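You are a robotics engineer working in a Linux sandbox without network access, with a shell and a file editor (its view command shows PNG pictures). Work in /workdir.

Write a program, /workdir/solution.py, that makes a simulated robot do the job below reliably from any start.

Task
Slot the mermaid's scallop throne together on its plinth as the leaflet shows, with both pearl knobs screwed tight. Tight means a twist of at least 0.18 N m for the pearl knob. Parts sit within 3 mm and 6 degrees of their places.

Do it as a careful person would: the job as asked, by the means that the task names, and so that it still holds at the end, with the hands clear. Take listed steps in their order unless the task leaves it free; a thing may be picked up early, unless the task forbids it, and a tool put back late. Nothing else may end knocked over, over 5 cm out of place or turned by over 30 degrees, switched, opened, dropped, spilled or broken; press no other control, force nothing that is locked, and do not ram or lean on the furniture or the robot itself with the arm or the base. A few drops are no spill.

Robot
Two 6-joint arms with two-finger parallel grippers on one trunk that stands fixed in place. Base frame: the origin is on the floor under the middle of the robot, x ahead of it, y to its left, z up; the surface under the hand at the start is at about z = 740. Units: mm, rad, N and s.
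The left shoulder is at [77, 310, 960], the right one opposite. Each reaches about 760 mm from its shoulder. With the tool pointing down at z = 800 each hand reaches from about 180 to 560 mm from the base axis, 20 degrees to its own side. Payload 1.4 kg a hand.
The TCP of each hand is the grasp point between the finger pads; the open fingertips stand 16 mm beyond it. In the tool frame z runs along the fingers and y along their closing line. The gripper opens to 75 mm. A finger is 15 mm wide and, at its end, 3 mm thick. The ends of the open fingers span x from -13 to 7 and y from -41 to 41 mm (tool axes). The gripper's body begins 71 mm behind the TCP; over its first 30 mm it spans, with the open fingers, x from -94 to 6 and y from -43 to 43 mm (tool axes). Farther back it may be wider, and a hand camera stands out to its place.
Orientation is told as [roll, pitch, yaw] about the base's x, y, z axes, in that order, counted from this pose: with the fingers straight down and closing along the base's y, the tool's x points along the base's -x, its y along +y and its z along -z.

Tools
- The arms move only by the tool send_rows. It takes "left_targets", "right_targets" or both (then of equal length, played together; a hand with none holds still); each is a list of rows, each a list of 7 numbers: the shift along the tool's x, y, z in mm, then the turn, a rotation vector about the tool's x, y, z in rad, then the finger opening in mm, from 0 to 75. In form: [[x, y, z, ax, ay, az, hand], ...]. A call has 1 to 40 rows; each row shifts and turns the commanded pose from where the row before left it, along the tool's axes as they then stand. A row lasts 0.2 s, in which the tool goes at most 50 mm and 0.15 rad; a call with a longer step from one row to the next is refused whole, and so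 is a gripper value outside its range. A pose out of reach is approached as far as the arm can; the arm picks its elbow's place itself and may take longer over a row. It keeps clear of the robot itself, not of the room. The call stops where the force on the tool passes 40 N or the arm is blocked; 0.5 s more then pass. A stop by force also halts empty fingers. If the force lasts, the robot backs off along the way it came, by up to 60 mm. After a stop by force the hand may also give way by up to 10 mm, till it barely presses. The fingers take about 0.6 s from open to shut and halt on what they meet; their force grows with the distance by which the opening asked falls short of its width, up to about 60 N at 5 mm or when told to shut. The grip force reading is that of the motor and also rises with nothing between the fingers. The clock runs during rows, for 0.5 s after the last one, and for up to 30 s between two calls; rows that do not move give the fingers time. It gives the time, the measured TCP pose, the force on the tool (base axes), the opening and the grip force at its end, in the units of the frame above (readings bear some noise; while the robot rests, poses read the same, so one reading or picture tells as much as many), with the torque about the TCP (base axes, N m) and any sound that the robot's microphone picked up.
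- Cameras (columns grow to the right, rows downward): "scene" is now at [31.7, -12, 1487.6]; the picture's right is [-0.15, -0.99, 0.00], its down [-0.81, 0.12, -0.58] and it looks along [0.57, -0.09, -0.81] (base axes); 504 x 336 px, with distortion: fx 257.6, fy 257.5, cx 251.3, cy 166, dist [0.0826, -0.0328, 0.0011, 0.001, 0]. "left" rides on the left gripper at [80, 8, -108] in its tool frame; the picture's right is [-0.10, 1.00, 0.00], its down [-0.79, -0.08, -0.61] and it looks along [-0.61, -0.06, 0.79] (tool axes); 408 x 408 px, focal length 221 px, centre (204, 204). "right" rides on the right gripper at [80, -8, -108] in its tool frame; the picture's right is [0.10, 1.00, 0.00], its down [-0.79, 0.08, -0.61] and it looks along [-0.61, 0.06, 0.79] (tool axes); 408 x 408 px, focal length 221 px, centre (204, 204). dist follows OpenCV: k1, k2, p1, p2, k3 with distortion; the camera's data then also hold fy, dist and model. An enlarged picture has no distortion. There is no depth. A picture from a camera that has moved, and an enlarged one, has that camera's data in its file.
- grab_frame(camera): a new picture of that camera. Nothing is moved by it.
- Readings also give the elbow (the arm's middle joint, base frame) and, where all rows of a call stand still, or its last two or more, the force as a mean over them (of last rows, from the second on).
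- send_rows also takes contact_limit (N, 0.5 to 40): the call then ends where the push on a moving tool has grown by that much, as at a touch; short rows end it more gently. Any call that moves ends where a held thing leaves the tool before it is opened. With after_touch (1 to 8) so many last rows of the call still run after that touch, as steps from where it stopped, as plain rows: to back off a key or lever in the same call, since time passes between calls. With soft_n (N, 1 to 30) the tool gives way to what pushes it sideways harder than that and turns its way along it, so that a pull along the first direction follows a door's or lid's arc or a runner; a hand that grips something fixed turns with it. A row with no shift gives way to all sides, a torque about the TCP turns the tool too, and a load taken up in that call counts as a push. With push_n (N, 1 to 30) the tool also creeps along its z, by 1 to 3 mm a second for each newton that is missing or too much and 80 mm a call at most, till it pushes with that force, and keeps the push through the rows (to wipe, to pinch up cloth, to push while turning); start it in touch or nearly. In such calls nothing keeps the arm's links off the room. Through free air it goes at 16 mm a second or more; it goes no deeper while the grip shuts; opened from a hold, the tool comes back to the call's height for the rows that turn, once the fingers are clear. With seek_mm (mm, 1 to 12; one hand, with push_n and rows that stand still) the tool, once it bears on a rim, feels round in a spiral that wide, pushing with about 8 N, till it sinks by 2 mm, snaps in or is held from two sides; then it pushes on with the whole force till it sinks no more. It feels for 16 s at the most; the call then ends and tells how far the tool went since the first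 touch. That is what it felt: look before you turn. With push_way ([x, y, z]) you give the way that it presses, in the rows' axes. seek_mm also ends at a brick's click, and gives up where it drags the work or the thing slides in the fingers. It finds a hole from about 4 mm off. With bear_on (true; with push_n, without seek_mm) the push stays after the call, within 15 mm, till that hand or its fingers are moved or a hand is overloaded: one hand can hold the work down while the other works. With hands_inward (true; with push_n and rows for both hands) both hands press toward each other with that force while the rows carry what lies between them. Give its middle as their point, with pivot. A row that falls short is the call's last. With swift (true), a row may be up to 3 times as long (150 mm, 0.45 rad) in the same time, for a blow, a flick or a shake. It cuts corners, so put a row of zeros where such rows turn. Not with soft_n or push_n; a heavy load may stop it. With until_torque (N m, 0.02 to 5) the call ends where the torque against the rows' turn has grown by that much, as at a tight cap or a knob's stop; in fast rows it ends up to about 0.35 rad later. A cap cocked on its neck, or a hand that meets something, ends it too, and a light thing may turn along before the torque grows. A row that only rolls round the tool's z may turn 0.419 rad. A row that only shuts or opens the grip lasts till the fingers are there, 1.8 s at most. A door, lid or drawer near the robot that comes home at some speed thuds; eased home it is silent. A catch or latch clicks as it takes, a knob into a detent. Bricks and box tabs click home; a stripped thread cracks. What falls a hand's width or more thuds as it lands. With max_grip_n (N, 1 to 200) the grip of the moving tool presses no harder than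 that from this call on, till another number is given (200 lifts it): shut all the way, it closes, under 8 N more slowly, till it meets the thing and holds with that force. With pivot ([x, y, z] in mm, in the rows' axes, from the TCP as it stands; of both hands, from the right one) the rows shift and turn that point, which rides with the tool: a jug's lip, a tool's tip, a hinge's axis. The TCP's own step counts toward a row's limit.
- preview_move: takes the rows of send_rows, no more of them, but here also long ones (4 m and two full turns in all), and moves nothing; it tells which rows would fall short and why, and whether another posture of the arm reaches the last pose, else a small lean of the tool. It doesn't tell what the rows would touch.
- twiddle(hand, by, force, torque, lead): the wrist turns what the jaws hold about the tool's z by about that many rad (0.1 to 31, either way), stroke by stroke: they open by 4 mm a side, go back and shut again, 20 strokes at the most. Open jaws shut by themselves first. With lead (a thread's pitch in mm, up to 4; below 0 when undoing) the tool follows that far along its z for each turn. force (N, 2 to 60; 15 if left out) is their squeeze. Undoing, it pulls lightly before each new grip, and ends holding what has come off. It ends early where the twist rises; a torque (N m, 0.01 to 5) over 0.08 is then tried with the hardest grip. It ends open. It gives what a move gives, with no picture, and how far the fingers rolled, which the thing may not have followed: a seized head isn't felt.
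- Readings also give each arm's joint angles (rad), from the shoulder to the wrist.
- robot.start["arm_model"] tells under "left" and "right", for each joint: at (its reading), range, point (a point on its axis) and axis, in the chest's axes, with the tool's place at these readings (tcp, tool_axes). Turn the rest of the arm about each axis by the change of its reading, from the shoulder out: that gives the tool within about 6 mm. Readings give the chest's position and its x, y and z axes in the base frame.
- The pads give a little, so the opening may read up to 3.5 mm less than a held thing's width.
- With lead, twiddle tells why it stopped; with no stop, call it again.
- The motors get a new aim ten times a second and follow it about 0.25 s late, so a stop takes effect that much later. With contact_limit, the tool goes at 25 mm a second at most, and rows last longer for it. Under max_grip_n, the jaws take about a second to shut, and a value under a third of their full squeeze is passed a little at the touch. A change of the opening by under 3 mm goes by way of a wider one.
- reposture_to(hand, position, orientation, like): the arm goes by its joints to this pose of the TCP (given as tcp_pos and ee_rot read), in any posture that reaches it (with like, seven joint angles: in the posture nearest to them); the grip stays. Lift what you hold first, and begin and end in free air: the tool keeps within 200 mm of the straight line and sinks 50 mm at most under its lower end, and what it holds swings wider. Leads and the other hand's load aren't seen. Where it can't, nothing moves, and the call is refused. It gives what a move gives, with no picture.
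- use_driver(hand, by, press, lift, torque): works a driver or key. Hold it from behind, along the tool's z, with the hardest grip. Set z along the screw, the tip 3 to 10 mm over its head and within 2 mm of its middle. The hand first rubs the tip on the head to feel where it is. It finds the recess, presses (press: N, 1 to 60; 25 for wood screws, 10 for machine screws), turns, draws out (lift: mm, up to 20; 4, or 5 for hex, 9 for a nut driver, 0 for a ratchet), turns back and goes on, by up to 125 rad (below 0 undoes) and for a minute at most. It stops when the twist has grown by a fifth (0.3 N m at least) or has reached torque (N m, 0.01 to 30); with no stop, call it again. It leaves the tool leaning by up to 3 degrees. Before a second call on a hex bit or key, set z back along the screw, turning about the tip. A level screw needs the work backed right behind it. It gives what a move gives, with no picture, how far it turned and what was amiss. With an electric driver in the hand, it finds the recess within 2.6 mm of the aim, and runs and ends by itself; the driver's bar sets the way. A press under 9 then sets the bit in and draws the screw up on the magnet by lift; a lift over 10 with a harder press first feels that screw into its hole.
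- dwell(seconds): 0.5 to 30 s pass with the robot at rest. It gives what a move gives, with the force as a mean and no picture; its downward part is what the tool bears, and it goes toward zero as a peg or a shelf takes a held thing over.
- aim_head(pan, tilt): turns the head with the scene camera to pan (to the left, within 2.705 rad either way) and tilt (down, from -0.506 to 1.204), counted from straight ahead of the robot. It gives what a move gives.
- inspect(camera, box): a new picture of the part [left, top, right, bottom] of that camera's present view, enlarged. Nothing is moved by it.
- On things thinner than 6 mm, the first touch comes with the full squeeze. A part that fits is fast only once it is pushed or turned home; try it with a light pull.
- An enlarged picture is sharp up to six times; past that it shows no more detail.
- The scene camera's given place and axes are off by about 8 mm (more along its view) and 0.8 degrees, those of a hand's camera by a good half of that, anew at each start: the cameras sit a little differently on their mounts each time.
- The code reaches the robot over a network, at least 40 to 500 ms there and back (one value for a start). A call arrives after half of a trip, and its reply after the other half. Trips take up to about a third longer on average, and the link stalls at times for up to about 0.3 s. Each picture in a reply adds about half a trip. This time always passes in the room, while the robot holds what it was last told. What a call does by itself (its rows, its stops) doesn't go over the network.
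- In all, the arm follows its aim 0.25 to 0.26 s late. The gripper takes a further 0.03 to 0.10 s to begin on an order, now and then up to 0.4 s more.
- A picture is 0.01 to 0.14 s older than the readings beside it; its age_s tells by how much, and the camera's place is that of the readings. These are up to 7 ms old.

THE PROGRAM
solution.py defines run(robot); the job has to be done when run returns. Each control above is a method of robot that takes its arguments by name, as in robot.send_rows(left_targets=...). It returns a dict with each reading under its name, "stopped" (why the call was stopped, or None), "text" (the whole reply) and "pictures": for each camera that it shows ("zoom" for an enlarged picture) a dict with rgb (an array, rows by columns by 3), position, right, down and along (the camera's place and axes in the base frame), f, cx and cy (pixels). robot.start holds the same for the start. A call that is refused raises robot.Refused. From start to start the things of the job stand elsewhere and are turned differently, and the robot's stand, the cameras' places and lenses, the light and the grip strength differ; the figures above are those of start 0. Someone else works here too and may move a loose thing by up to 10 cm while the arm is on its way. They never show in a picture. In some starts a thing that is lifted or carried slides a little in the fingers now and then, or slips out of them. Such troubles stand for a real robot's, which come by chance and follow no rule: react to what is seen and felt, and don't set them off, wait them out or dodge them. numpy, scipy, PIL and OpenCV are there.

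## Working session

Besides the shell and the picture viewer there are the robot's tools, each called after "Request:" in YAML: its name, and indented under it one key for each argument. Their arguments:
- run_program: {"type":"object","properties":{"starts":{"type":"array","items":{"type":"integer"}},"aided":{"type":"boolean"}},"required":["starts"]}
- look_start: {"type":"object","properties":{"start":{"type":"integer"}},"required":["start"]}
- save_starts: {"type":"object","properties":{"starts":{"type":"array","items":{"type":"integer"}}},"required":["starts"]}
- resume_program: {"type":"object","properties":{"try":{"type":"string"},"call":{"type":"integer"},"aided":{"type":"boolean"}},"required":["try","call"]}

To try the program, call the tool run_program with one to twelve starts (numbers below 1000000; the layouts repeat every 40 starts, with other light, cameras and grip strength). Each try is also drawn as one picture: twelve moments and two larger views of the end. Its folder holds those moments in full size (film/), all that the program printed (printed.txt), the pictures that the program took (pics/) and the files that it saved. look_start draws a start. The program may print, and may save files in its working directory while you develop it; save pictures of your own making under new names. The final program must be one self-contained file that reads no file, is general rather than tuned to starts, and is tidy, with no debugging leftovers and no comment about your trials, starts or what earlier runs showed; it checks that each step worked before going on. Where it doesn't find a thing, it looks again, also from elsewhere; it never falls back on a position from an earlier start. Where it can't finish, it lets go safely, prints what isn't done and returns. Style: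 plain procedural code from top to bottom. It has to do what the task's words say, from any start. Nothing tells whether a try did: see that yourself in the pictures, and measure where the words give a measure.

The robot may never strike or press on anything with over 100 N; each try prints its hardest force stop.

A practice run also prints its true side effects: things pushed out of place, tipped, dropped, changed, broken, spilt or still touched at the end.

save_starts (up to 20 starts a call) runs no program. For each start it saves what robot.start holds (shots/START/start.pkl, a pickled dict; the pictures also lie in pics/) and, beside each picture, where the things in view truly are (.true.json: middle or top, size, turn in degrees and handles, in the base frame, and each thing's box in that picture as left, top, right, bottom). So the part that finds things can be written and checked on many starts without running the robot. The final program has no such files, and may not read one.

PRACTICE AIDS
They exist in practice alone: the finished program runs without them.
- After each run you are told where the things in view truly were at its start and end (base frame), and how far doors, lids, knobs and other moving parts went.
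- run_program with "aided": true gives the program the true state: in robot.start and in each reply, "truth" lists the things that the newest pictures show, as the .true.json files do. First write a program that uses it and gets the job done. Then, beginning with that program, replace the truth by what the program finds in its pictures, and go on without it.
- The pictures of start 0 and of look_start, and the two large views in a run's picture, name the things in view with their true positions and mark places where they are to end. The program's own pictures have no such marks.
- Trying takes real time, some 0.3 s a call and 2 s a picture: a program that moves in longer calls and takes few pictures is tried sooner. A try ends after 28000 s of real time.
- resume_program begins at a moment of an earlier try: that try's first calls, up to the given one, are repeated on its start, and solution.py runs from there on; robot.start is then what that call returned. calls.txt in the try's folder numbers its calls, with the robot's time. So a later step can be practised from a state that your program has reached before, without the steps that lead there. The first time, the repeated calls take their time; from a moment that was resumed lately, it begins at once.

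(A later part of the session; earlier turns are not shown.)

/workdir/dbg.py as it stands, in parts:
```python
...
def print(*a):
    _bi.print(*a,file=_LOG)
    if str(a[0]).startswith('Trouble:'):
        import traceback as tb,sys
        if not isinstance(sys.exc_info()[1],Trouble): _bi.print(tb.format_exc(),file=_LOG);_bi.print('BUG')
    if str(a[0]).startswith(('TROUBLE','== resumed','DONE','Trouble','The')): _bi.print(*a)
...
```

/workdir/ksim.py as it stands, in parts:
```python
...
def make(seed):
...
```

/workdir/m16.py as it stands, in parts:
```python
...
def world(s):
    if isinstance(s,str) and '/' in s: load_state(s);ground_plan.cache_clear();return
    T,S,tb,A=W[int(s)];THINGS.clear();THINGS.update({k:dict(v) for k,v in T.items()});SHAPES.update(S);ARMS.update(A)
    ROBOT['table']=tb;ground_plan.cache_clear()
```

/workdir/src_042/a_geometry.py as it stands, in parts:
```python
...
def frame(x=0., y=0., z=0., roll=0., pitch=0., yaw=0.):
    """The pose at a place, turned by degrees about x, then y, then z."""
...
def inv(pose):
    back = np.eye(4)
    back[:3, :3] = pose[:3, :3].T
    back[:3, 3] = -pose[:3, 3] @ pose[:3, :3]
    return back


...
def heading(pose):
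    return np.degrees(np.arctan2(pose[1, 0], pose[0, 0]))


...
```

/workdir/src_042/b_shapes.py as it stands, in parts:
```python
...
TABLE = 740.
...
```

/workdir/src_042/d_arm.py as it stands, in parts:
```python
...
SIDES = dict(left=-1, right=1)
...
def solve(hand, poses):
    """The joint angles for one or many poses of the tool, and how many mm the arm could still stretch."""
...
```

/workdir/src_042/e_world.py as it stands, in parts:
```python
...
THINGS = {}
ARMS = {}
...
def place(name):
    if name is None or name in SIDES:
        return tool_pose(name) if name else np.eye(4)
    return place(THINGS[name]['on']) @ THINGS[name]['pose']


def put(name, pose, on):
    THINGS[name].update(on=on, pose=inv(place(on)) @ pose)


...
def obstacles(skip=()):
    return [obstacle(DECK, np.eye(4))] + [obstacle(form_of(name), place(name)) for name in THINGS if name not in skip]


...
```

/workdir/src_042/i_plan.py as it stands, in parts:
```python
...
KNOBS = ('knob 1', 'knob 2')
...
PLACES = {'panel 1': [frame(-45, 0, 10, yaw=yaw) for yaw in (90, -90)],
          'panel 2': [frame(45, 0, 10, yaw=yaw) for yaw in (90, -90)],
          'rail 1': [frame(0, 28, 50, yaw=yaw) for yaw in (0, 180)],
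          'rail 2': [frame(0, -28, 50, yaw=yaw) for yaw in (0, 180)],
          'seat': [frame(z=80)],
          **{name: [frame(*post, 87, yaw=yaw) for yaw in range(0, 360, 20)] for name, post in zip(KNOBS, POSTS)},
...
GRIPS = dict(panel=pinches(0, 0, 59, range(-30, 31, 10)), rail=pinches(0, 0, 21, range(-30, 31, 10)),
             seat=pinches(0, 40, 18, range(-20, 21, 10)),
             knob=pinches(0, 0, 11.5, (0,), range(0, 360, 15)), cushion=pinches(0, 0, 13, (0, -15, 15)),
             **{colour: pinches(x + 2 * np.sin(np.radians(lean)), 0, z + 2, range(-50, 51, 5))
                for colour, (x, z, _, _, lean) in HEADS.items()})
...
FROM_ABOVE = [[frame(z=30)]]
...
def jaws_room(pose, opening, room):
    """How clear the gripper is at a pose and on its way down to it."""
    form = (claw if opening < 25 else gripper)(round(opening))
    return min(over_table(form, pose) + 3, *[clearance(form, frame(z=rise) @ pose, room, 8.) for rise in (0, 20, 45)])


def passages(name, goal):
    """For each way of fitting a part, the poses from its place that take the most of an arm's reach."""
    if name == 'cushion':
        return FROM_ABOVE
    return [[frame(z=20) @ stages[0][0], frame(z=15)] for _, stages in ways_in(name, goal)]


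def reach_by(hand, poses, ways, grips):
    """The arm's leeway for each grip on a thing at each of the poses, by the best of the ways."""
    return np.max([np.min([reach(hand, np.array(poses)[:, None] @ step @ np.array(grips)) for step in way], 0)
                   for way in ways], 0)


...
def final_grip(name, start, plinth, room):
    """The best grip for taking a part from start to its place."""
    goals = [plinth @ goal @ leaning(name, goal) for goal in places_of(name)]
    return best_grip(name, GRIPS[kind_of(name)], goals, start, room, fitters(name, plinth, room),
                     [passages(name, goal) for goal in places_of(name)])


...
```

```bash
cd /workdir; cat src/e_world.py; cat src/l_start.py; ls runs/042_start25 | head -20; ls runs/042_start25/pics | head -20; head -90 runs/042_start25/calls.txt | cut -c1-150
```

```text
# ---------------------------------------------------------------- what is known of the room
# Each thing has a kind of shape and a pose on its holder: another thing, a hand, or None for the room.

THINGS = {}
ARMS = {}
ROBOT = {}


class Trouble(Exception):
    """A step did not work."""


def read_pose(hand):
    reply = ROBOT['reply']
    return frame(*reply[hand + '_tcp_pos'], *np.degrees(reply[hand + '_ee_rot'])) @ DOWN


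def width(hand):
    return ROBOT['reply'][hand + '_gripper_width']


def error_likeness(a, b):
    """How the errors of the tool's pose in two postures go together."""
    (joints_a, jacobian_a), (joints_b, jacobian_b) = a, b
    near = np.exp(-((joints_a - joints_b) ** 2).sum() / 2)
    return (jacobian_a @ jacobian_b.T * (.03 ** 2 + .012 ** 2 * near)
            + np.diag([15, 15, 8, .01, .01, .02]) ** 2 + np.diag([5, 5, 3, .004, .004, .007]) ** 2 * near)


def arm_error(hand, pose):
    """The step from a pose as read to the true pose, learned from the hand camera's sightings."""
    sightings = ARMS[hand]['sightings']
    if not sightings:
        return np.zeros(6)
    joints = solve(hand, pose)[0]
    here = joints, jacobian(hand, joints)
    learned = np.hstack([error_likeness(here, posture) for posture, _ in sightings]) @ ARMS[hand]['weights']
    return learned + ARMS[hand]['rest'] * np.exp(-((joints - sightings[-1][0][0]) ** 2).sum() / .5)


def learn_error(hand, true_pose):
    arm, read = ARMS[hand], read_pose(hand)
    joints = solve(hand, read)[0]
    arm['sightings'] = [old for old in arm['sightings'] if abs(old[0][0] - joints).max() > .08][-24:]
    arm['sightings'].append(((joints, jacobian(hand, joints)), between(read, true_pose)))
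    postures, errors = zip(*arm['sightings'])
    noise = np.array([1.5, 1.5, 1, .005, .005, .006]) ** 2
    likeness = np.block([[error_likeness(a, b) for b in postures] for a in postures])
    arm['weights'] = np.linalg.solve(likeness + np.diag(np.tile(noise, len(errors))), np.concatenate(errors))
    arm['rest'] = noise * arm['weights'][-6:]


def tool_pose(hand):
    read = read_pose(hand)
    return nudged(read, arm_error(hand, read))


def as_read(hand, pose):
    """What the readings will say with the tool truly at this pose."""
    read = pose
    for _ in range(3):
        read = nudged(pose, -arm_error(hand, read))
    return read


def place(name):
    if name is None or name in SIDES:
        return tool_pose(name) if name else np.eye(4)
    return place(THINGS[name]['on']) @ THINGS[name]['pose']


def put(name, pose, on):
    THINGS[name].update(on=on, pose=inv(place(on)) @ pose)


def family(name):
    """A thing and all that rests on it."""
    return [name] + [member for other, thing in THINGS.items() if thing['on'] == name for member in family(other)]


def form_of(name):
    return SHAPES[THINGS[name]['kind']]


def joined(parts):
    """One shape from pairs of shape and pose."""
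    return dict(edges=np.vstack([moved_edges(pose, form['edges']) for form, pose in parts]),
                planes=[moved_planes(pose, planes) for form, pose in parts for planes in form['planes']],
                solids=[carry(pose, solid) for form, pose in parts for solid in form['solids']])


def whole(name):
    return joined([(form_of(member), inv(place(name)) @ place(member)) for member in family(name)])


def block(x0, x1, y0, y1, z0, z1):
    return layers(oblong((x0 + x1) / 2, (y0 + y1) / 2, x1 - x0, y1 - y0), z0, z1)


def wire(solids, step=8.):
    """A shape from solids alone, with points along their sides."""
    return shape([rounded(solid, step) for solid in solids], solids)


FINGER = wire([np.vstack([block(-7, 7, -.5, 3.5, 16, 16), block(-31, 7, -.5, 8.5, -12, -12)]),
               np.vstack([block(-31, 7, 0, 8.5, -12, -12), block(-72, 7, 1, 24, -49, -49),
                          block(-95, 7, 2, 25, -66, -66)])])
PALM = wire([block(-95, 7, -47, 47, -105, -65), block(-85, -3, -40, 40, -250, -105),
             block(-10, 75, -14, 14, -135, -112), block(66, 102, -24, 24, -134, -96)], 12.)
LIMBS = [wire(solids, 30.) for solids in ([block(-35, 35, -35, 35, 0, 300)],
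                                          [block(-35, 70, -34, 34, -30, 85), block(40, 275, -27, 27, 33, 90)],
                                          [block(-30, 105, -32, 32, -28, 65)])]
DECK = wire([block(-100, 175, -400, 400, 790, 855)], 20.)


@lru_cache
def gripper(opening):
    mirror = np.diag([1., -1, 1, 1])
    return joined([(PALM, np.eye(4)), (FINGER, frame(y=opening / 2)), (FINGER, mirror @ frame(y=opening / 2))])


@lru_cache
def claw(opening):
    """The gripper as it may bump into things, with the gap between its fingers filled."""
    return joined([(PALM, np.eye(4)),
                   (wire([np.vstack([carry(frame(y=opening / 2), solid) * (1, side, 1) for side in (-1, 1)])
                          for solid in FINGER['solids']]), np.eye(4))])


def arm_parts(hand):
    poses = links(hand, solve(hand, read_pose(hand))[0])
    return [(gripper(round(width(hand))), tool_pose(hand)), *zip(LIMBS, poses[1:])]


def blockers(skip=()):
    """The planes of all known solids but those of the things to skip."""
    parts = [(form_of(name), place(name)) for name in THINGS if name not in skip]
    parts += arm_parts('left') + arm_parts('right') + [(DECK, np.eye(4))]
    return [moved_planes(pose, planes) for form, pose in parts for planes in form['planes']]


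def obstacle(form, pose):
    points = carry(pose, np.vstack([form['edges'][::2, :3], *form['solids']]))
    return points, [moved_planes(pose, planes) for planes in form['planes']], points.min(0), points.max(0)


def obstacles(skip=()):
    return [obstacle(DECK, np.eye(4))] + [obstacle(form_of(name), place(name)) for name in THINGS if name not in skip]


def outside(points, solids):
    return min((planes[:, :3] @ points.T + planes[:, 3:]).max(0).min() for planes in solids)


def clearance(form, pose, room, most=40.):
    """How far a shape at a pose is from the obstacles, up to most mm."""
    points, planes, low, high = obstacle(form, pose)
    for other_points, other_planes, other_low, other_high in room:
        if (other_low < high + most).all() and (other_high > low - most).all():
            most = min(most, outside(points, other_planes), outside(other_points, planes))
    return most


def over_table(form, pose):
    return carry(pose, np.vstack(form['solids']))[:, 2].min() - TABLE


def reach(hand, poses):
    """The arm's leeway at many true poses that lie near each other."""
    poses = np.array(poses)
    error = arm_error(hand, poses.reshape(-1, 4, 4)[poses.size // 32]) if poses.size else np.zeros(6)
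    read = from_step(np.r_[0, 0, 0, -error[3:]]) @ poses
    read[..., :3, 3] = poses[..., :3, 3] - error[:3]
    return leeway(hand, read)


# ---------------------------------------------------------------- finding out where things are

LOOKOUTS = (('left', 330, 120), ('right', 330, -170), ('left', 450, 200), ('right', 450, -150), ('right', 330, -380),
            ('left', 330, 330))


def find_boards(chart):
    """Finds the boards that stand on the table, unless they are still where they were."""
    for name in loose_boards():
        pose, shares, _ = locate([chart], whole(name), place(name), ON_TABLE, [[]])
        if shares[0] < SURE + .1:
            pose, shares, _ = max((pose, shares, None), board_on_map(chart, name), key=lambda fit: fit[1][0])
        if shares[0] < SURE - .15:
            raise Trouble(f'the {name} is not found')
        put(name, pose, None)


def hand_map(hand, x, y):
    """A map of the table as a hand's camera sees it from above a point."""
    travel(hand, pointing((x, y, 960), 0, 12))
    chart = map_from([sight(hand, loose_boards(), layers(oblong(x, y, 900, 900), TABLE))[0]])
    chart['image'][covered(chart, [], 3)] = 0
    park(hand)
    return chart


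def find_loose(chart):
    """Finds the cushion and the knobs that have yet to be fitted; what the head can't see, the hands look for.

    A knob is in doubt if it lies out of reach, or where a close look found none; a second sighting settles the latter.
    """
    loose = [name for name in (*KNOBS, 'cushion') if name not in THINGS or THINGS[name]['on'] is None]
    count, cushion, knobs, seen = len(set(loose) & set(KNOBS)), None, [], []

    def doubt(pose):
        far = min(np.linalg.norm((pose[:3, 3] - shoulder(hand))[:2]) for hand in SIDES) > 640
        misses, sightings = (sum(gap(pose, near)[0] < 14 for near in poses) for poses in (ROBOT['empty spots'], seen))
        return 9 * far + max(0, 3 * misses - 1 - sightings)

    for lookout in (None, *LOOKOUTS):
        chart = hand_map(*lookout) if lookout else chart
        cushion = cushion_on_map(chart) if cushion is None else cushion
        found = knobs_on_map(chart)
        knobs += [pose for pose in found if all(gap(pose, known)[0] > 30 for known in knobs)]
        seen += found
        if sum(not doubt(pose) for pose in knobs) >= count and (cushion is not None or 'cushion' not in loose):
            break
    knobs = sorted(sorted(knobs, key=doubt)[:count], key=lambda pose: -pose[1, 3])
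    for name, pose in zip(loose, knobs + [None] * (count - len(knobs)) + [cushion]):
        if pose is None:
            raise Trouble(f'the {name} is not found')
        THINGS[name] = dict(kind=name.split()[0], on=None, pose=pose)


def survey(pan):
    """Finds all things with the head turned to pan, and learns where the hands truly are."""
    THINGS.clear()
    for hand in SIDES:
        ARMS[hand]['sightings'] = []
        park(hand)
    act('aim_head', pan=pan, tilt=1.)
    ROBOT['lens'] = ROBOT['controls'].grab_frame(camera='scene')['pictures']['scene']
    ROBOT['head'] = camera_pose(ROBOT['lens'])
    for name in BOARDS:
        THINGS[name] = dict(kind=name, on=None, pose=np.eye(4))
    for holder, parts in (('plate rack', IN_PLATE_RACK), ('rib rack', IN_RIB_RACK)):
        THINGS.update({name: dict(kind=name[:-2], on=holder, pose=pose) for name, pose in parts.items()})
    chart = table_map()
    for name in BOARDS:
        pose, shares, _ = board_on_map(chart, name)
        if shares[0] < SURE - .15:
            raise Trouble(f'the {name} is not found')
        put(name, pose, None)
    chart['pose'] = level_head() @ chart['pose']
    ROBOT['rack home'] = place('rib rack')
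    find_loose(chart)
    note_clutter(chart)
    for hand, name in (('right', 'plinth'), ('left', 'rib rack')):
        middle = place(name)[:3, 3]
        way = outward(hand, middle)
        travel(hand, pointing(middle - 90 * way + 200 * UP, np.degrees(np.arctan2(way[1], way[0])), 20))
        if sight(hand, [name], surround(name, 40))[1] > 2:
            raise Trouble(f'the {hand} camera does not find the {name}')
        park(hand)


def set_up(robot):
    """Calibrates the hands' cameras and surveys the table, if need be with the head turned another way."""
    ROBOT.update({'controls': robot, 'reply': robot.start, 'empty spots': []})
    for hand in SIDES:
        picture = robot.start['pictures'][hand]
        ARMS[hand] = dict(aim=read_pose(hand), opening=75, sightings=[], mount=camera_mount(hand, picture),
                          lens=picture)
    for pan in (-.15, -.3, 0.):
        try:
            return survey(pan)
        except Trouble as trouble:
            print(f'Trouble: {trouble}')
    raise Trouble('not all things are found')


def back_off(hand):
    """Takes a hand up from its work, with what it holds; a thing that it has lost counts as lying under it."""
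    relax(hand)
    for name in family(hand)[1:]:
        if not holds(hand, name):
            put(name, flat(place(name)), None)
    if tool_pose(hand)[2, 3] < 1000:
        draw_off(hand, 0 if family(hand)[1:] else np.clip(width(hand) + 10, 20, 75))
    park(hand)


def look_again():
    """Clears the view and finds all things on the table anew."""
    for hand in SIDES:
        back_off(hand)
    chart = table_map()
    find_boards(chart)
    find_loose(chart)
    for name in on_table():
        if kind_of(name) in (*HEADS, 'panel', 'rail'):
            raise Trouble(f'the {name} has been dropped')
    for hand in SIDES:
        for name in family(hand)[1:]:
            if THINGS[name].get('spot') is not None:
                set_down(hand, name)
calls.txt
film
film.png
pics
printed.txt
solution.py
000_left.json
000_left.png
000_right.json
000_right.png
000_scene.json
000_scene.png
005_scene.json
005_scene.png
006_zoom.json
006_zoom.png
007_zoom.json
007_zoom.png
008_zoom.json
008_zoom.png
011_zoom.json
011_zoom.png
015_zoom.json
015_zoom.png
019_zoom.json
019_zoom.png
1 2.4 s send_rows
2 6.5 s send_rows
3 7.8 s aim_head
4 8.2 s grab_frame
5 8.7 s inspect
6 9.2 s inspect
7 9.7 s inspect
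8 17.4 s send_rows
9 17.7 s inspect
10 21.6 s send_rows
11 24.5 s send_rows
12 24.9 s inspect
13 28.0 s send_rows
14 41.5 s send_rows
15 41.8 s inspect
16 42.4 s inspect
17 43.8 s send_rows
18 45.5 s send_rows
19 46.6 s send_rows
20 48.1 s send_rows
21 50.4 s send_rows
22 54.8 s send_rows
23 55.1 s inspect
24 57.3 s send_rows
25 59.4 s send_rows
26 60.5 s send_rows
27 61.7 s send_rows
28 64.1 s send_rows
29 72.9 s send_rows
30 77.8 s send_rows
31 78.1 s inspect
32 78.7 s inspect
33 80.1 s send_rows
34 81.3 s send_rows
35 84.0 s send_rows
36 85.4 s send_rows
37 87.5 s send_rows
38 88.5 s send_rows
39 89.8 s send_rows
40 91.5 s send_rows
41 92.9 s send_rows
42 96.0 s send_rows
43 100.6 s send_rows
44 100.9 s inspect
45 108.7 s send_rows
46 109.0 s inspect
47 109.6 s inspect
48 111.1 s send_rows
49 112.3 s send_rows
50 113.5 s send_rows
51 115.0 s send_rows
52 117.2 s send_rows
53 122.0 s send_rows
54 122.4 s inspect
55 124.4 s send_rows
56 126.3 s send_rows
57 127.3 s send_rows
58 128.8 s send_rows
59 131.2 s send_rows
60 135.2 s send_rows
61 141.1 s send_rows
62 141.4 s inspect
63 142.0 s inspect
64 143.7 s send_rows
65 144.9 s send_rows
66 146.5 s send_rows
67 147.6 s send_rows
68 149.0 s send_rows
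69 150.1 s send_rows
70 154.8 s send_rows
71 161.7 s send_rows
72 162.0 s inspect
73 162.5 s inspect
74 164.3 s send_rows
75 165.7 s send_rows
76 166.1 s inspect
77 166.6 s inspect
78 168.1 s send_rows
79 169.1 s send_rows
80 170.8 s send_rows
81 173.6 s send_rows
82 176.2 s send_rows
83 179.2 s send_rows
84 182.9 s send_rows
85 183.2 s inspect
86 183.8 s inspect
87 185.8 s send_rows
88 187.3 s send_rows
89 189.7 s send_rows
90 190.1 s inspect
```

```bash
cd /workdir; cat > t46.py <<'EOF'
from ksim import *
make(3)
for k in [k for k in THINGS if k.startswith(('clutter','leaflet','wall'))]: del THINGS[k]
for h in SIDES: ARMS[h]['sightings']=[]
put('plinth',frame(340,-35,TABLE,yaw=-100),None);put('seat',frame(283,-221,TABLE,yaw=-29),None)
put('plate rack',frame(353.5,-392.5,TABLE,yaw=-102),None)
put('rib rack',frame(439,325,TABLE,yaw=-99)@frame(75,-21),None)
put('cushion',frame(276,371,TABLE),None);put('knob 1',frame(294,107,TABLE),None);put('knob 2',frame(434,-227,TABLE),None)
for n in ('panel 1','panel 2','rail 1','rail 2'): THINGS[n].update(on='plinth',pose=PLACES[n][0])
room=obstacles(['seat']);g=GRIPS['seat'];goal=place('plinth')@PLACES['seat'][0]
out=sys.stdout.write
for h in SIDES:
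    out(f"{h} near {reach_by(h,[place('seat')],FROM_ABOVE,g)[0]}\n far {reach_by(h,[goal],passages('seat',PLACES['seat'][0]),g)[0]}\n")
    for k in (4,5): out(f"{solve(h,frame(z=30)@place('seat')@g[k])} {solve(h,frame(z=20)@goal@g[k])}\n")
out(f"{[round(jaws_room(place('seat')@x,44,room),1) for x in g]} {[round(jaws_room(goal@x,29,room),1) for x in g]}\n")
out(f"{final_grip('seat',place('seat'),place('plinth'),room)}\n")
EOF
python3 t46.py 2>&1 | head -40; cat src/k_fit.py; cat src/d_arm.py | tail -22
```

```text
left near [  22.91  -60.43  -13.11  -54.3   -48.84  -49.44  -83.62  -46.05 -116.84  -44.42]
 far [ 70.27 -31.93  45.23 -21.54  20.09 -12.82 -19.31  -5.71 -29.63  -0.23]
(array([1.07, 1.44, 0.24, 1.47, 1.57, 0.56]), np.float64(-48.84176281890143)) (array([ 0.89,  1.01,  0.78,  1.35,  1.57, -0.85]), np.float64(18.638466515136372))
(array([ 1.16,  1.12,  0.84,  1.18,  1.57, -2.49]), np.float64(22.85037502307489)) (array([0.74, 0.73, 1.28, 1.13, 1.57, 2.14]), np.float64(68.79109425005441))
right near [ 71.69 -25.28  83.6  -11.83  96.99   1.08  93.62  13.46  76.75  25.37]
 far [-58.61  95.51 -48.46  72.27 -39.48  48.01 -31.89  21.34 -25.96 -12.02]
(array([0.32, 0.35, 2.21, 0.58, 1.57, 0.82]), np.float64(230.11602065107752)) (array([0.6 , 0.48, 1.69, 0.98, 1.57, 2.35]), np.float64(128.99726740985153))
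(array([ 0.59,  0.19,  2.43,  0.52,  1.57, -2.05]), np.float64(278.9169356708444)) (array([ 0.74,  0.74,  1.27,  1.13,  1.57, -0.65]), np.float64(67.02031311454948))
[np.float64(-7.1), 8.0, 8.0, 8.0, 8.0, 8.0, 8.0, np.float64(5.6), 8.0, np.float64(-7.3)] [8.0, 8.0, 8.0, 8.0, 8.0, 8.0, 8.0, 8.0, 8.0, 8.0]
(np.float64(11.67719149368046), 'right', array([[ 0.98, -0.  ,  0.17, -1.39],
       [-0.  , -1.  , -0.  , 40.  ],
       [ 0.17,  0.  , -0.98, 25.88],
       [ 0.  ,  0.  ,  0.  ,  1.  ]]), array([[ -0.17,   0.98,   0.  , 340.  ],
       [ -0.98,  -0.17,   0.  , -35.  ],
       [  0.  ,   0.  ,   1.  , 820.  ],
       [  0.  ,   0.  ,   0.  ,   1.  ]]))


# ---------------------------------------------------------------- fitting the parts
# The joints are too soft and sticky to hit a slot outright. So a part goes in tilted: its lowest corner lands in the
# opening, is pushed against the opening's sides, and only then is the part set upright and pressed home.

def gauge(hand, name, goal):
    """Measures a held part against the plinth and what stands on it."""
    solids = np.vstack(form_of(name)['solids'])
    box = block(*np.c_[np.minimum(solids.min(0) - 15, (-70, -55, 0)),
                       np.maximum(solids.max(0) + 10, (70, 55, 0))].ravel())
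    points = np.vstack([carry(pose, box) for pose in (place(name), place('plinth') @ goal)])
    from_head = spot('plinth', points)
    from_hand, doubt = sight(hand, ['plinth'], points)
    if in_hand(hand, name, [from_hand, from_head] if doubt < CLEAR else [from_hand]).max() < .35:
        raise Trouble(f'the {name} is not seen in the fingers')
    if doubt >= CLEAR:
        pose, shares, _ = locate([from_head], form_of(name), place(name), (2, 2, 1.5, .7, .7, .7),
                                 [blockers([name])], 8)
        if shares[0] > .5:
            learn_error(hand, pose @ inv(THINGS[name]['pose']))


def stage(pose, force, allowed=None, stride=3.):
    """A pose for a part, the force at its leading point, the miss that is allowed there, and the mm a row."""
    return pose, force, allowed, stride


def corner_stages(half, foot, depth, pitch, push, inside, x, y):
    """For a foot that goes into a closed slot; its corner at the signs x and y lands so far inside of the slot's."""
    point, corner = (half * x, 3 * y, foot), np.array([(half + .4) * x, 3.4 * y, foot + depth])

    def pose(along, across, z, share=1.):
        return tilted(point, corner - (along * x, across * y, -z), -8 * y * share, pitch * x * share)

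    return point, [stage(pose(*inside, 0), (0, 0, -2)), stage(pose(inside[0], 0, -1), (0, 2.5 * y, -2), 5),
                   stage(pose(0, 0, -4), (push * x, 1.2 * y, -2), 5), stage(pose(0, 0, -7, 0), (x, y, -3), 4)]


def rail_stages(x, y):
    """For a rail, which drops into the panels' notches and is slid to and fro, tail down, till its own notches catch.

    The panels lean along with it at first, so each slide has to go well beyond the rail's place.
    """
    point = (0, 3 * y, 0)
    slides = [stage(tilted(point, (12 * way, 3 * y, z), 0, -pitch * x), (push * way, 0, -3.5), None, 2.)
              for way, z, pitch in ((x, 16, 6), (-x, 11, 4), (x, 11, 3.5)) for push in (1, 2.5, 4)]
    return point, [stage(tilted(point, (-2 * x, 0, 30), -8 * y), (0, 0, -3)),
                   stage(tilted(point, (-2 * x, 3.4 * y, 29), -8 * y), (0, 2 * y, -3), 12),
                   stage(tilted(point, (-2 * x, 3 * y, 18), 0, -6 * x), (0, 0, -2), 9),
                   *slides, stage(tilted(point, (0, 3 * y, 4)), (0, 0, -2), 8)]


def seat_stages(x):
    """For the seat, whose holes catch on the front of the posts' tips."""
    point, rise = (0, POSTS[0][1], 0), POST_TOP - 80
    return point, [stage(tilted(point, (0, point[1] - 3, rise), 8), (0, 0, -2)),
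                   stage(tilted(point, (0, point[1], rise - 1), 8), (.8 * x, 2.5, -2), 5),
                   stage(tilted(point, (0, point[1], rise - 3), 6), (-.8 * x, 2, -2), 5),
                   stage(tilted(point, (0, point[1], rise - 8)), (0, .5, -2), 4)]


def knob_stages(x):
    """For a knob, whose bore catches on the side of the post's tip."""
    point, rise = (0, 0, 0), POST_TOP - 87
    return point, [stage(tilted(point, (-4 * x, 0, rise + .5), 0, -10 * x), (0, 0, -2)),
                   stage(tilted(point, (x, 0, rise - 1), 0, -10 * x), (2 * x, 0, -2), 9),
                   stage(tilted(point, (0, 0, rise - 4)), (.5 * x, 0, -3), 3.5)]


def ways_in(name, goal):
    """The ways to fit a part: each a leading point of it and a list of stages."""
    kind, signs = kind_of(name), list(product((-1, 1), (-1, 1)))
    if kind == 'panel':
        return [corner_stages(45, 0, 10, 3, 3, (4.5, 3.4), x, y) for x, y in signs]
    if kind == 'rail':
        return [rail_stages(x, -np.sign(goal[1, 3] * goal[1, 1])) for x in (-1, 1)]
    if kind in ('seat', 'knob'):
        return [(seat_stages if kind == 'seat' else knob_stages)(x) for x in (-1, 1)]
    if kind == 'pink':
        return [corner_stages(6, -TENON, TENON, 5, 2, (2.5, 4.2), x, y) for x, y in signs]
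    return [corner_stages(6, -TENON, TENON, 7, 2, (2.8, 4.2), -1, y) for y in (-1, 1)]


def comfort(hand, name, goal, way, room):
    tools = [place('plinth') @ goal @ pose @ inv(THINGS[name]['pose']) for pose, *_ in way[1]]
    return (min(reach(hand, [frame(z=15) @ tool for tool in tools]).min(), 30)
            + 4 * min(clearance(claw(6), tool, room, 6.) for tool in tools))


def miss_of(name, goal):
    """The shift (mm) and the turn (degrees) of a part from its place."""
    step = to_step(inv(place('plinth') @ goal) @ place(name))
    return step[:3], np.degrees(step[3:])


def press_home(hand, name, goal, sag):
    """Presses a part that has entered all the way down; tells whether it got there."""
    wiggle(hand, name, place('plinth') @ goal, (0, 0, -TENON * (name in IN_RIB_RACK)), sag, 2, push=6)
    if miss_of(name, goal)[0][2] > 4:
        return False
    gauge(hand, name, goal)
    x, y, z = miss_of(name, goal)[0]
    return max(abs(x), abs(y)) < 5 and -7 < z < 2.5


def insert(hand, name, goal, finish):
    """Works a held part into its place, trying one way after the other; returns the arm's sag there.

    When a way is tried again, it makes up for how far off the part landed before.
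    """
    room = obstacles([name])
    ways = sorted(ways_in(name, goal), key=lambda way: -comfort(hand, name, goal, way, room))
    best = comfort(hand, name, goal, ways[0], room)
    ways = [(*way, np.zeros(2)) for way in ways if comfort(hand, name, goal, way, room) > best - 15]
    travel_over(hand, place('plinth') @ goal @ ways[0][1][0][0] @ inv(THINGS[name]['pose']), 32)
    gauge(hand, name, goal)
    for point, (landing, *stages), offset in (ways * 6)[:6]:
        first = frame(*offset) @ landing[0]
        for rise in (18, 9):
            bring(hand, name, frame(z=rise) @ place('plinth') @ goal @ first)
        gauge(hand, name, goal)
        home = place('plinth') @ goal
        for rise in (5, 3.5):
            bring(hand, name, frame(z=rise) @ home @ first)
        sag = lag(hand)
        bring(hand, name, home @ first, 3, landing[1], point, sag)
        landed = carry(inv(home) @ place(name), point) - carry(landing[0], point)
        offset[:] = (offset - .6 * landed[:2]).clip(-2.5, 2.5)
        for pose, force, allowed, stride in stages:
            x, y, z = carry(inv(home) @ place(name), point) - carry(pose, point)
            if z > -3 and (allowed or x * force[0] <= 0):
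                bring(hand, name, home @ pose, stride, home[:3, :3] @ force, point, sag)
                x, y, z = carry(inv(home) @ place(name), point) - carry(pose, point)
                if allowed and max(abs(x), abs(y), z - 1) > allowed:
                    break
        else:
            if finish(hand, name, goal, sag):
                return sag
        bring(hand, name, place(name), sag=sag)
        shift(hand, (0, 0, 12 + (first - inv(home) @ place(name))[2, 3]), 4)
    raise Trouble(f'the {name} does not go in')


def measure_place(hand, name, goal):
    """How far (mm, degrees) a part that has been let go is from its place; a hand over it may help to see that."""
    put(name, place('plinth') @ goal, None)
    points = surround(name, 45)
    views = [spot('plinth', points)]
    if hand:
        from_hand, doubt = sight(hand, ['plinth'], points)
        views = [from_hand] + views if doubt < CLEAR else views
    put(name, place('plinth') @ goal, 'plinth')
    if not (remeasure(name, views, (9, 9, .5, .5, .5, 6), 12) if name == 'cushion'
            else remeasure(name, views, (2,) * 6)):
        raise Trouble(f'the {name} is not seen in its place')
    return np.linalg.norm(miss_of(name, goal), axis=1)


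def check_place(hand, name, goal):
    if (measure_place(hand, name, goal) > (2.6, 5.5)).any():
        raise Trouble(f'the {name} is not quite in its place')


def jacobian(hand, joints):
    poses, side = links(hand, joints), SIDES[hand]
    axes = [pose[:3, k] * sign for pose, k, sign in zip(poses, (2, 1, 1, 1, 2, 0), (side, 1, 1, 1, -side, side))]
    return np.array([np.r_[np.cross(axis, poses[-1][:3, 3] - pose[:3, 3]), axis] for axis, pose in zip(axes, poses)]).T


def pointing(place, yaw=0., pitch=0.):
    """The tool's pose with the fingers down, raised forward by pitch and then turned by yaw."""
    return frame(*place, pitch=-pitch, yaw=yaw) @ DOWN


def nudged(pose, step):
    """A pose shifted, and turned about its own origin, in the base's axes."""
    return frame(*(pose[:3, 3] + step[:3])) @ from_step(np.r_[0, 0, 0, step[3:]]) @ frame(*-pose[:3, 3]) @ pose


def between(a, b):
    """The step that nudges pose a into pose b."""
    return np.r_[b[:3, 3] - a[:3, 3], to_step(b @ inv(a))[3:]]
```

```bash
cd /workdir; nproc; cat > t47.py <<'EOF'
from m16 import *
for s in range(20):
    world(s);R=place('rib rack');A=inv(frame(*R[:3,3],yaw=-9))
    print(s,R[:2,3].round(),round(heading(R)),*[f"| {n} {(A@place(n))[:2,3].round()} {round(heading(place(n)))}" for n in ('plinth','seat','plate rack','cushion')],*[(A@place(n))[:2,3].round() for n in KNOBS])
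print(list(THINGS))
EOF
python3 t47.py; cat src/g_motion.py; cat src/h_sight.py | sed -n 1,110p
```

```text
2
0 [540. 196.] -99 | plinth [  11. -308.] -102 | seat [ -46. -467.] -26 | plate rack [ -25. -630.] -110 | cushion [  71. -157.] -5 [-169. -375.] [ -97. -178.]
1 [517. 210.] -99 | plinth [  17. -328.] -104 | seat [   2. -490.] -9 | plate rack [  14. -630.] -88 | cushion [  70. -155.] -11 [ -81. -204.] [-146. -251.]
2 [588. 128.] -99 | plinth [ -12. -323.] -95 | seat [  -4. -490.] -9 | plate rack [ -38. -636.] -111 | cushion [  68. -157.] -9 [-157.  -96.] [-124. -202.]
3 [450. 208.] -106 | plinth [  -7. -300.] -99 | seat [  -8. -477.] -5 | plate rack [  19. -621.] -91 | cushion [  63. -154.] -7 [144. -77.] [-169. -378.]
4 [532. 192.] -99 | plinth [  13. -321.] -84 | seat [   2. -490.] -9 | plate rack [ -10. -637.] -88 | cushion [  71. -157.] -5 [ -94. -182.] [ -65. -143.]
5 [545. 192.] -98 | plinth [  12. -326.] -106 | seat [   6. -490.] -8 | plate rack [ -31. -638.] -116 | cushion [  72. -156.] -4 [ -80. -177.] [-155. -212.]
6 [486. 165.] -100 | plinth [  -1. -311.] -114 | seat [  -8. -489.] -10 | plate rack [ -29. -639.] -104 | cushion [  68. -158.] -6 [-161. -249.] [-132. -117.]
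7 [507. 219.] -99 | plinth [  -7. -316.] -107 | seat [   1. -490.] -9 | plate rack [ -38. -644.] -108 | cushion [  71. -157.] -6 [-124. -107.] [-134. -235.]
8 [499.  64.] -117 | plinth [   5. -304.] -84 | seat [  -6. -476.] -8 | plate rack [ -21. -619.] -98 | cushion [  70. -156.] -7 [-137. -427.] [-117. -213.]
9 [523. 229.] -99 | plinth [   9. -310.] -99 | seat [ -18. -494.] -13 | plate rack [  82. -637.] -110 | cushion [  31. -151.] -40 [-136. -418.] [-168. -203.]
10 [440. 220.] -99 | plinth [   3. -317.] -89 | seat [  -9. -487.] 0 | plate rack [  86. -628.] -109 | cushion [  69. -157.] -6 [-111. -161.] [-153. -243.]
11 [508. 214.] -99 | plinth [  12. -310.] -99 | seat [   3. -490.] -9 | plate rack [  23. -638.] -101 | cushion [  85. -153.] -176 [-127. -410.] [-133. -191.]
12 [516. 218.] -99 | plinth [   0. -304.] -102 | seat [ -33. -459.] -12 | plate rack [  61. -620.] -99 | cushion [  76. -150.] -27 [-167. -276.] [-169. -202.]
13 [531. 226.] -99 | plinth [  -1. -310.] -102 | seat [  -6. -475.] -23 | plate rack [  94. -648.] -91 | cushion [-151. -223.] -112 [-156.  -97.] [ -76. -151.]
14 [547. 169.] -99 | plinth [  14. -328.] -101 | seat [  -4. -490.] -9 | plate rack [ -42. -643.] -109 | cushion [  97. -149.] -17 [-101. -125.] [-150. -235.]
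15 [550. 161.] -104 | plinth [ -22. -318.] -101 | seat [  -5. -479.] -4 | plate rack [   2. -633.] -105 | cushion [  65. -153.] -6 [ -82. -145.] [-139. -219.]
16 [450. 218.] -100 | plinth [  -8. -311.] -101 | seat [ -40. -469.] -19 | plate rack [ -37. -621.] -96 | cushion [  29. -146.] -36 [-126. -115.] [-137. -198.]
17 [408. 261.] -99 | plinth [   9. -310.] -99 | seat [ -54. -482.] -3 | plate rack [  62. -637.] -114 | cushion [  70. -157.] -6 [-153. -392.] [-135. -219.]
18 [478. 111.] -98 | plinth [   9. -311.] -94 | seat [ -26. -472.] -5 | plate rack [  60. -635.] -105 | cushion [  73. -156.] -5 [-144. -405.] [-140. -173.]
19 [545. 178.] -100 | plinth [   1. -321.] -114 | seat [ -12. -491.] -25 | plate rack [  18. -638.] -97 | cushion [  69. -158.] -6 [-134. -187.] [-150. -112.]
['plinth', 'seat', 'plate rack', 'rib rack', 'rail 1', 'rail 2', 'panel 1', 'panel 2', 'purple 1', 'orange 2', 'pink 1', 'orange 1', 'yellow 2', 'purple 2', 'yellow 1', 'cushion', 'knob 1', 'knob 2', 'wall', 'clutter 0', 'clutter 1', 'clutter 2', 'leaflet 3', 'clutter 4']


# ---------------------------------------------------------------- moving the arms
# An arm's aim is the pose, as read, that it was last told to take.

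UP = np.array([0, 0, 1.])


def act(control, **arguments):
    ROBOT['reply'] = getattr(ROBOT['controls'], control)(**arguments)
    return ROBOT['reply']


def line(a, b, stride, least=1):
    """Poses from a to b, at most stride mm apart."""
    step = between(a, b)
    count = max(least, int(max(np.linalg.norm(step[:3]) / stride, np.linalg.norm(step[3:]) / .1)) + 1)
    return [nudged(a, step * (k + 1) / count) for k in range(count)]


def play(hand, aims, **options):
    """Leads an arm's aim through these poses, one a row; tells whether it ran to the end."""
    arm = ARMS[hand]
    rows = [[*to_step(inv(a) @ b).tolist(), float(arm['opening'])] for a, b in zip([arm['aim']] + aims, aims)]
    for first in range(0, len(rows), 40):
        reply = act('send_rows', **{hand + '_targets': rows[first:first + 40]}, **options)
        if reply['stopped'] or 'out of reach' in reply['text']:
            arm['aim'] = read_pose(hand)
            return False
    arm['aim'] = aims[-1]
    return True


def grip(hand, opening, force=200):
    ARMS[hand]['opening'] = opening
    play(hand, [ARMS[hand]['aim']] * 2, max_grip_n=force)


def lag(hand):
    """The step from the tool to its aim, which in free air is the joints' sag and friction."""
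    return between(read_pose(hand), ARMS[hand]['aim'])


def glide(hand, pose, stride=15.):
    """Moves the tool straight to a true pose, with the lag that it has."""
    return play(hand, line(ARMS[hand]['aim'], nudged(as_read(hand, pose), lag(hand)), stride))


def shift(hand, step, stride=15.):
    """Moves the aim by a step in the base's axes."""
    aim = ARMS[hand]['aim']
    return play(hand, line(aim, nudged(aim, np.r_[step, np.zeros(6 - len(step))]), stride))


def lift(hand, height, stride=6., slants=(0,)):
    """Raises the tool as far as the arm reaches, by that one of the slants along the jaws that gets it highest."""
    aim, count, ways = ARMS[hand]['aim'], int(height / stride) + 1, []
    for slant in slants:
        step = height / count * (UP + slant * np.cross(aim[:3, 1], UP))
        way = [frame(*step * (k + 1)) @ aim for k in range(count)]
        ways.append(way[:max(1, np.append(leeway(hand, np.array(way)) > 2, False).argmin())])
    play(hand, max(ways, key=len))


def settle(hand, pose, within=1.5, tries=3):
    """Makes up for the joints' sag and friction till the tool rests at a true pose."""
    for _ in range(tries):
        miss = between(tool_pose(hand), pose)
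        if np.linalg.norm(miss * (1, 1, .6, 50, 50, 50)) < within:
            break
        shift(hand, .8 * miss)


def relax(hand):
    """Takes the load off the joints."""
    play(hand, line(ARMS[hand]['aim'], read_pose(hand), 15))


def pressing(hand, aim, force, point):
    """The aim that makes the soft joints press with this force (N) at a point, while the tool stays where it is."""
    joints = solve(hand, aim)[0]
    wrench = np.r_[force, np.cross(point - aim[:3, 3], force)] / 1000
    return links(hand, joints + jacobian(hand, joints).T @ wrench / STIFFNESS)[-1]


def swing(hand, start, end, up, inward):
    """Poses by the joints from start to end; on the way the shoulder turns up and inward by so many rad."""
    a, b = solve(hand, np.array([start, end]))[0]
    count = 3
    while True:
        times = np.linspace(0, 1, count + 1)
        eased = times - .8 * np.sin(2 * np.pi * times) / (2 * np.pi)
        direct = a + np.outer(eased, b - a)
        joints = direct + np.outer(np.sin(np.pi * times), (inward, -up, -.3 * up, .7 * up, 0, 0))
        joints = joints.clip(np.minimum(direct, LOWEST + .15), np.maximum(direct, HIGHEST - .15))
        poses = [start] + [links(hand, angles)[-1] for angles in joints[1:-1]] + [end]
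        longest = (np.max([gap(*pair) for pair in zip(poses, poses[1:])], 0) / (48, 8.3)).max()
        if longest < 1:
            return poses[1:]
        count = int(count * longest) + 1


def outward(hand, point):
    ray = (point - shoulder(hand)) * (1, 1, 0)
    return ray / np.linalg.norm(ray)


def load(hand):
    """The shape of the gripper and what it holds."""
    return joined([(claw(round(max(width(hand), ARMS[hand]['opening']))), np.eye(4))]
                  + [(form_of(name), THINGS[name]['pose']) for name in family(hand)[1:]])


def route(hand, *ends):
    """The shortest clear way between two aims: the room that it lacks (mm, as a negative number), and its aims."""
    form, room = load(hand), obstacles(family(hand))

    def room_at(aim):
        true = nudged(aim, arm_error(hand, aim))
        return min(clearance(form, true, room), over_table(form, true))

    exits = []
    for end in ends:
        least, across = min(room_at(end) - 2, 12), np.cross(outward(hand, end[:3, 3]), UP)
        ways = [(0, [], end)]
        for height in (40, 80, 120):
            for lean in (0, .15, .3):
                top = nudged(end, np.r_[height * UP, lean * across])
                way = line(end, top, 20)
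                if leeway(hand, np.array(way)).min() > 5 and min(map(room_at, way)) > least:
                    ways.append((height, way, top))
                    break
        exits.append(ways)
    best = None
    choices = sorted(product(*exits, (0, .15, .3, .5), (0, .2, .4)),
                     key=lambda choice: choice[0][0] + choice[1][0] + 400 * choice[2] + 700 * choice[3])
    for (_, way_out, start), (_, way_in, end), *arc in choices:
        middle, spare = swing(hand, start, end, *arc), 0.
        floors = [(aim, room_at(aim) - 2) for aim in (start, end)]
        for aim in middle[:-1]:
            spare = min(spare, room_at(aim) - min(30, *[floor + .25 * gap(aim, near)[0] for near, floor in floors]))
            if best and spare <= best[0]:
                break
        else:
            best = spare, way_out + middle + way_in[-2::-1] + [ends[1]] * bool(way_in)
            if spare == 0:
                break
    return best


def parking(hand):
    """A pose out of the way and out of the head camera's sight."""
    return pointing((260, -390 * SIDES[hand], 1130), 0, 35)


def clear_way(hand, pose):
    """The aims that lead to a true pose, if need be by way of the parking pose."""
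    start, end, aside = ARMS[hand]['aim'], as_read(hand, pose), as_read(hand, parking(hand))
    spare, aims = route(hand, start, end)
    if spare < -12 and min(gap(aside, start)[0], gap(aside, end)[0]) > 60:
        (first, way_out), (second, way_back) = route(hand, start, aside), route(hand, aside, end)
        if min(first, second) > spare + 3:
            spare, aims = min(first, second), way_out + way_back
    if spare < -22 or leeway(hand, end) < 0:
        raise Trouble(f'the {hand} arm has no clear way')
    return aims


def travel(hand, pose):
    """Takes the tool to a true pose; where a joint comes to its end, it finds a new way from there."""
    for _ in range(3):
        if np.any(np.array(gap(read_pose(hand), ARMS[hand]['aim'])) > (12, 3)):
            ARMS[hand]['aim'] = read_pose(hand)
        if play(hand, clear_way(hand, pose)):
            return
        if ROBOT['reply']['stopped']:
            break
    raise Trouble(f'the {hand} arm was stopped on its way')


def travel_over(hand, pose, rise):
    """Takes the tool to rise mm over a true pose, or a little lower and nearer where the arm doesn't reach that."""
    poses = [frame(*(rise - lower) * UP - nearer * outward(hand, pose[:3, 3])) @ pose
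             for nearer in (0, 10, 20, 35) for lower in (0, 5, 10, 15)]
    travel(hand, poses[reach(hand, poses).clip(None, 5).argmax()])


def park(hand):
    if gap(tool_pose(hand), parking(hand))[0] > 60:
        travel(hand, parking(hand))


def other(hand):
    return 'left' if hand == 'right' else 'right'


# ---------------------------------------------------------------- looking with the hands' cameras

FINGER_OUTLINE = ((-43.3, 39.3, -29.5), (-29.4, 38.6, -12.8), (-17.3, 37.8, .7), (-5.2, 37.8, 14.5), (1.7, 37.7, 14.4),
                  (5.5, 38.4, 15.8), (6, 40.6, 14.1), (5.7, 43, 1.8), (5.9, 45.3, -11.7), (6.3, 47.3, -17.7),
                  (6.3, 53.2, -31.5), (6.5, 60, -48.4))
DRIFT = (1.5, 1.5, 1.5, .45, .45, .45)  # how firmly a sighting is held to the tool's expected pose
CLEAR = .9  # mm of doubt in a good sighting
FIRM_UP_TO = {'rib rack': 35}  # higher up, the ribs lean this way and that in their holes
LEANS = {'rib rack': list(product((-3.5, 0, 3.5), (-4, 0, 4))),
         'plate rack': list(product((-9, -6, -3, 3, 6, 9), (0,)))}


def camera_mount(hand, picture):
    """Where a hand's camera sits on the tool, from its picture of the open fingers."""
    side = SIDES[hand]
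    nominal = frame(79.6, -7.9 * side, -107.9, -37.75, 0, 90 - 5.6 * side)
    outlines = np.array(FINGER_OUTLINE[::-1]), np.array(FINGER_OUTLINE) * (1, -1, 1)
    edges = [edge(a, b, (1, 0, 0), (1, 0, 0), RIM, np.linalg.norm(a - b) / 4) for points in outlines
             for a, b in zip(points, points[1:])]
    view = make_view(picture['rgb'], nominal, picture['f'], picture['cx'], picture['cy'])
    pose = locate([view], dict(edges=np.vstack(edges), planes=[]), np.eye(4), (8, 8, 8, .5, .5, .5), [[]],
                  12, (0,), (-12, -6, 0, 6, 12))[0]
    return inv(pose) @ nominal


def hand_view(hand, points, least=.3):
    return enlarged(hand, tool_pose(hand) @ ARMS[hand]['mount'], ARMS[hand]['lens'], points, least)


def spot(name, points):
    """Finds a board anew with the head camera, if the arms let enough of it show; returns the view."""
    view, form, hiding = head_view(points), whole(name), blockers(family(name))
    showing, at_best = (edge_pixels(view, seen_edges(view, form, place(name), blocking), place(name))[3].sum()
                        for blocking in (hiding, []))
    if showing > 60:
        pose, shares, _ = locate([view], form, place(name), ON_TABLE, [hiding], 14, (-3, 0, 3))
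        if shares[0] > SURE:
            put(name, flat(pose), None)
        elif shares[0] < SURE * showing / at_best - .05:
            raise Trouble(f'the {name} is not where it was')
    return view


def sight(hand, names, points):
    """Finds boards with the hand's camera and learns from them where the hand truly is.

    Returns the view and by how many mm the hand's place is still in doubt.
    """
    view, tool, known = hand_view(hand, points), tool_pose(hand), bool(ARMS[hand]['sightings'])
    form = joined([(whole(name), inv(tool) @ place(name)) for name in names])
    heights = carry(tool, form['edges'][:, :3])[:, 2]
    firm = dict(form, edges=form['edges'][heights < TABLE + FIRM_UP_TO.get(names[0], np.inf)])
    hiding = [blockers([member for name in names for member in family(name)])]
    searches = [(14, (-3, 0, 3), (-6, 0, 6)), (50, (-8, -4, 0, 4, 8), (-25, -12, 0, 12, 25))]
    for search in searches[not known:]:
        found = locate([view], form, tool, DRIFT if known else FREE, hiding, *search)[0]
        for part in (firm, form):
            edges = seen_edges(view, part, found, hiding[0])
            pose, shares, spread = refine([view], [edges], found, tool, DRIFT if known else FREE,
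                                          (4, 3, 2, 2, 2, 1.5, 1.5))
            if shares[0] > .5 and spread[:3].prod() < .6:
                view['pose'] = tool @ inv(pose) @ view['pose']
                learn_error(hand, view['pose'] @ inv(ARMS[hand]['mount']))
                return view, spread[:3].max()
    return view, np.inf


def study(hand, name, points):
    """The hand's and the head's view of a part of a board, which agree on where it is."""
    from_head = spot(name, points)
    from_hand, doubt = sight(hand, [name], points)
    if doubt > 2:
        raise Trouble(f'the {hand} camera does not find the {name}')
    return [from_hand, from_head]


def remeasure(name, views, spread, reach=5):
    """Measures how a thing lies on its holder; tells whether the views bear it out."""
    hints = [place(name) @ frame(roll=roll, pitch=pitch) for roll, pitch in LEANS.get(THINGS[name]['on'], ())]
    pose, shares, _ = locate(views, form_of(name), place(name), spread, [blockers([name])] * len(views), reach,
                             hints=hints)
    found = shares.max() > (.26 if name in KNOBS else .4)
    if found:
        put(name, pose, THINGS[name]['on'])
    return found


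# The ways in which a thing may slide between the pads, in the tool's axes; a ball shows only the first of them.
SLIDES = np.array([frame(x, 0, z, pitch=pitch) for x, z, pitch in product(range(-8, 9), range(-8, 9), range(-12, 13))])
BALL_SLIDES = np.array([frame(x) for x in range(-8, 9)])


def in_hand(hand, name, views):
    """Measures how a thing lies in the fingers; returns the share of its edges that each view bears out."""
    tool, hiding = tool_pose(hand), blockers([name])
    slides, free = (BALL_SLIDES, np.array([1, 1, .02, .01, .01, .01])) if name in KNOBS else (SLIDES, np.ones(6))
    form = joined([(form_of(name), THINGS[name]['pose'])])
    edge_sets = [seen_edges(view, form, tool, hiding) for view in views]
    counts = [len(edges) for edges in edge_sets]
    votes = sum(support(view, edges, tool @ slides) for view, edges in zip(views, edge_sets))
    pose, shares, _ = refine(views, edge_sets, tool, tool, free * (.7, .5, .7, .5, .7, .5))
    slid = tool @ slides[votes.argmax()]
    moved, moved_shares, _ = refine(views, edge_sets, slid, slid, free * (1.5, .5, 1.5, .5, 1.5, .5))
    if (moved_shares - shares) @ counts > .03 * sum(counts):
        pose, shares = moved, moved_shares
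    put(name, pose @ THINGS[name]['pose'], hand)
    return shares
```

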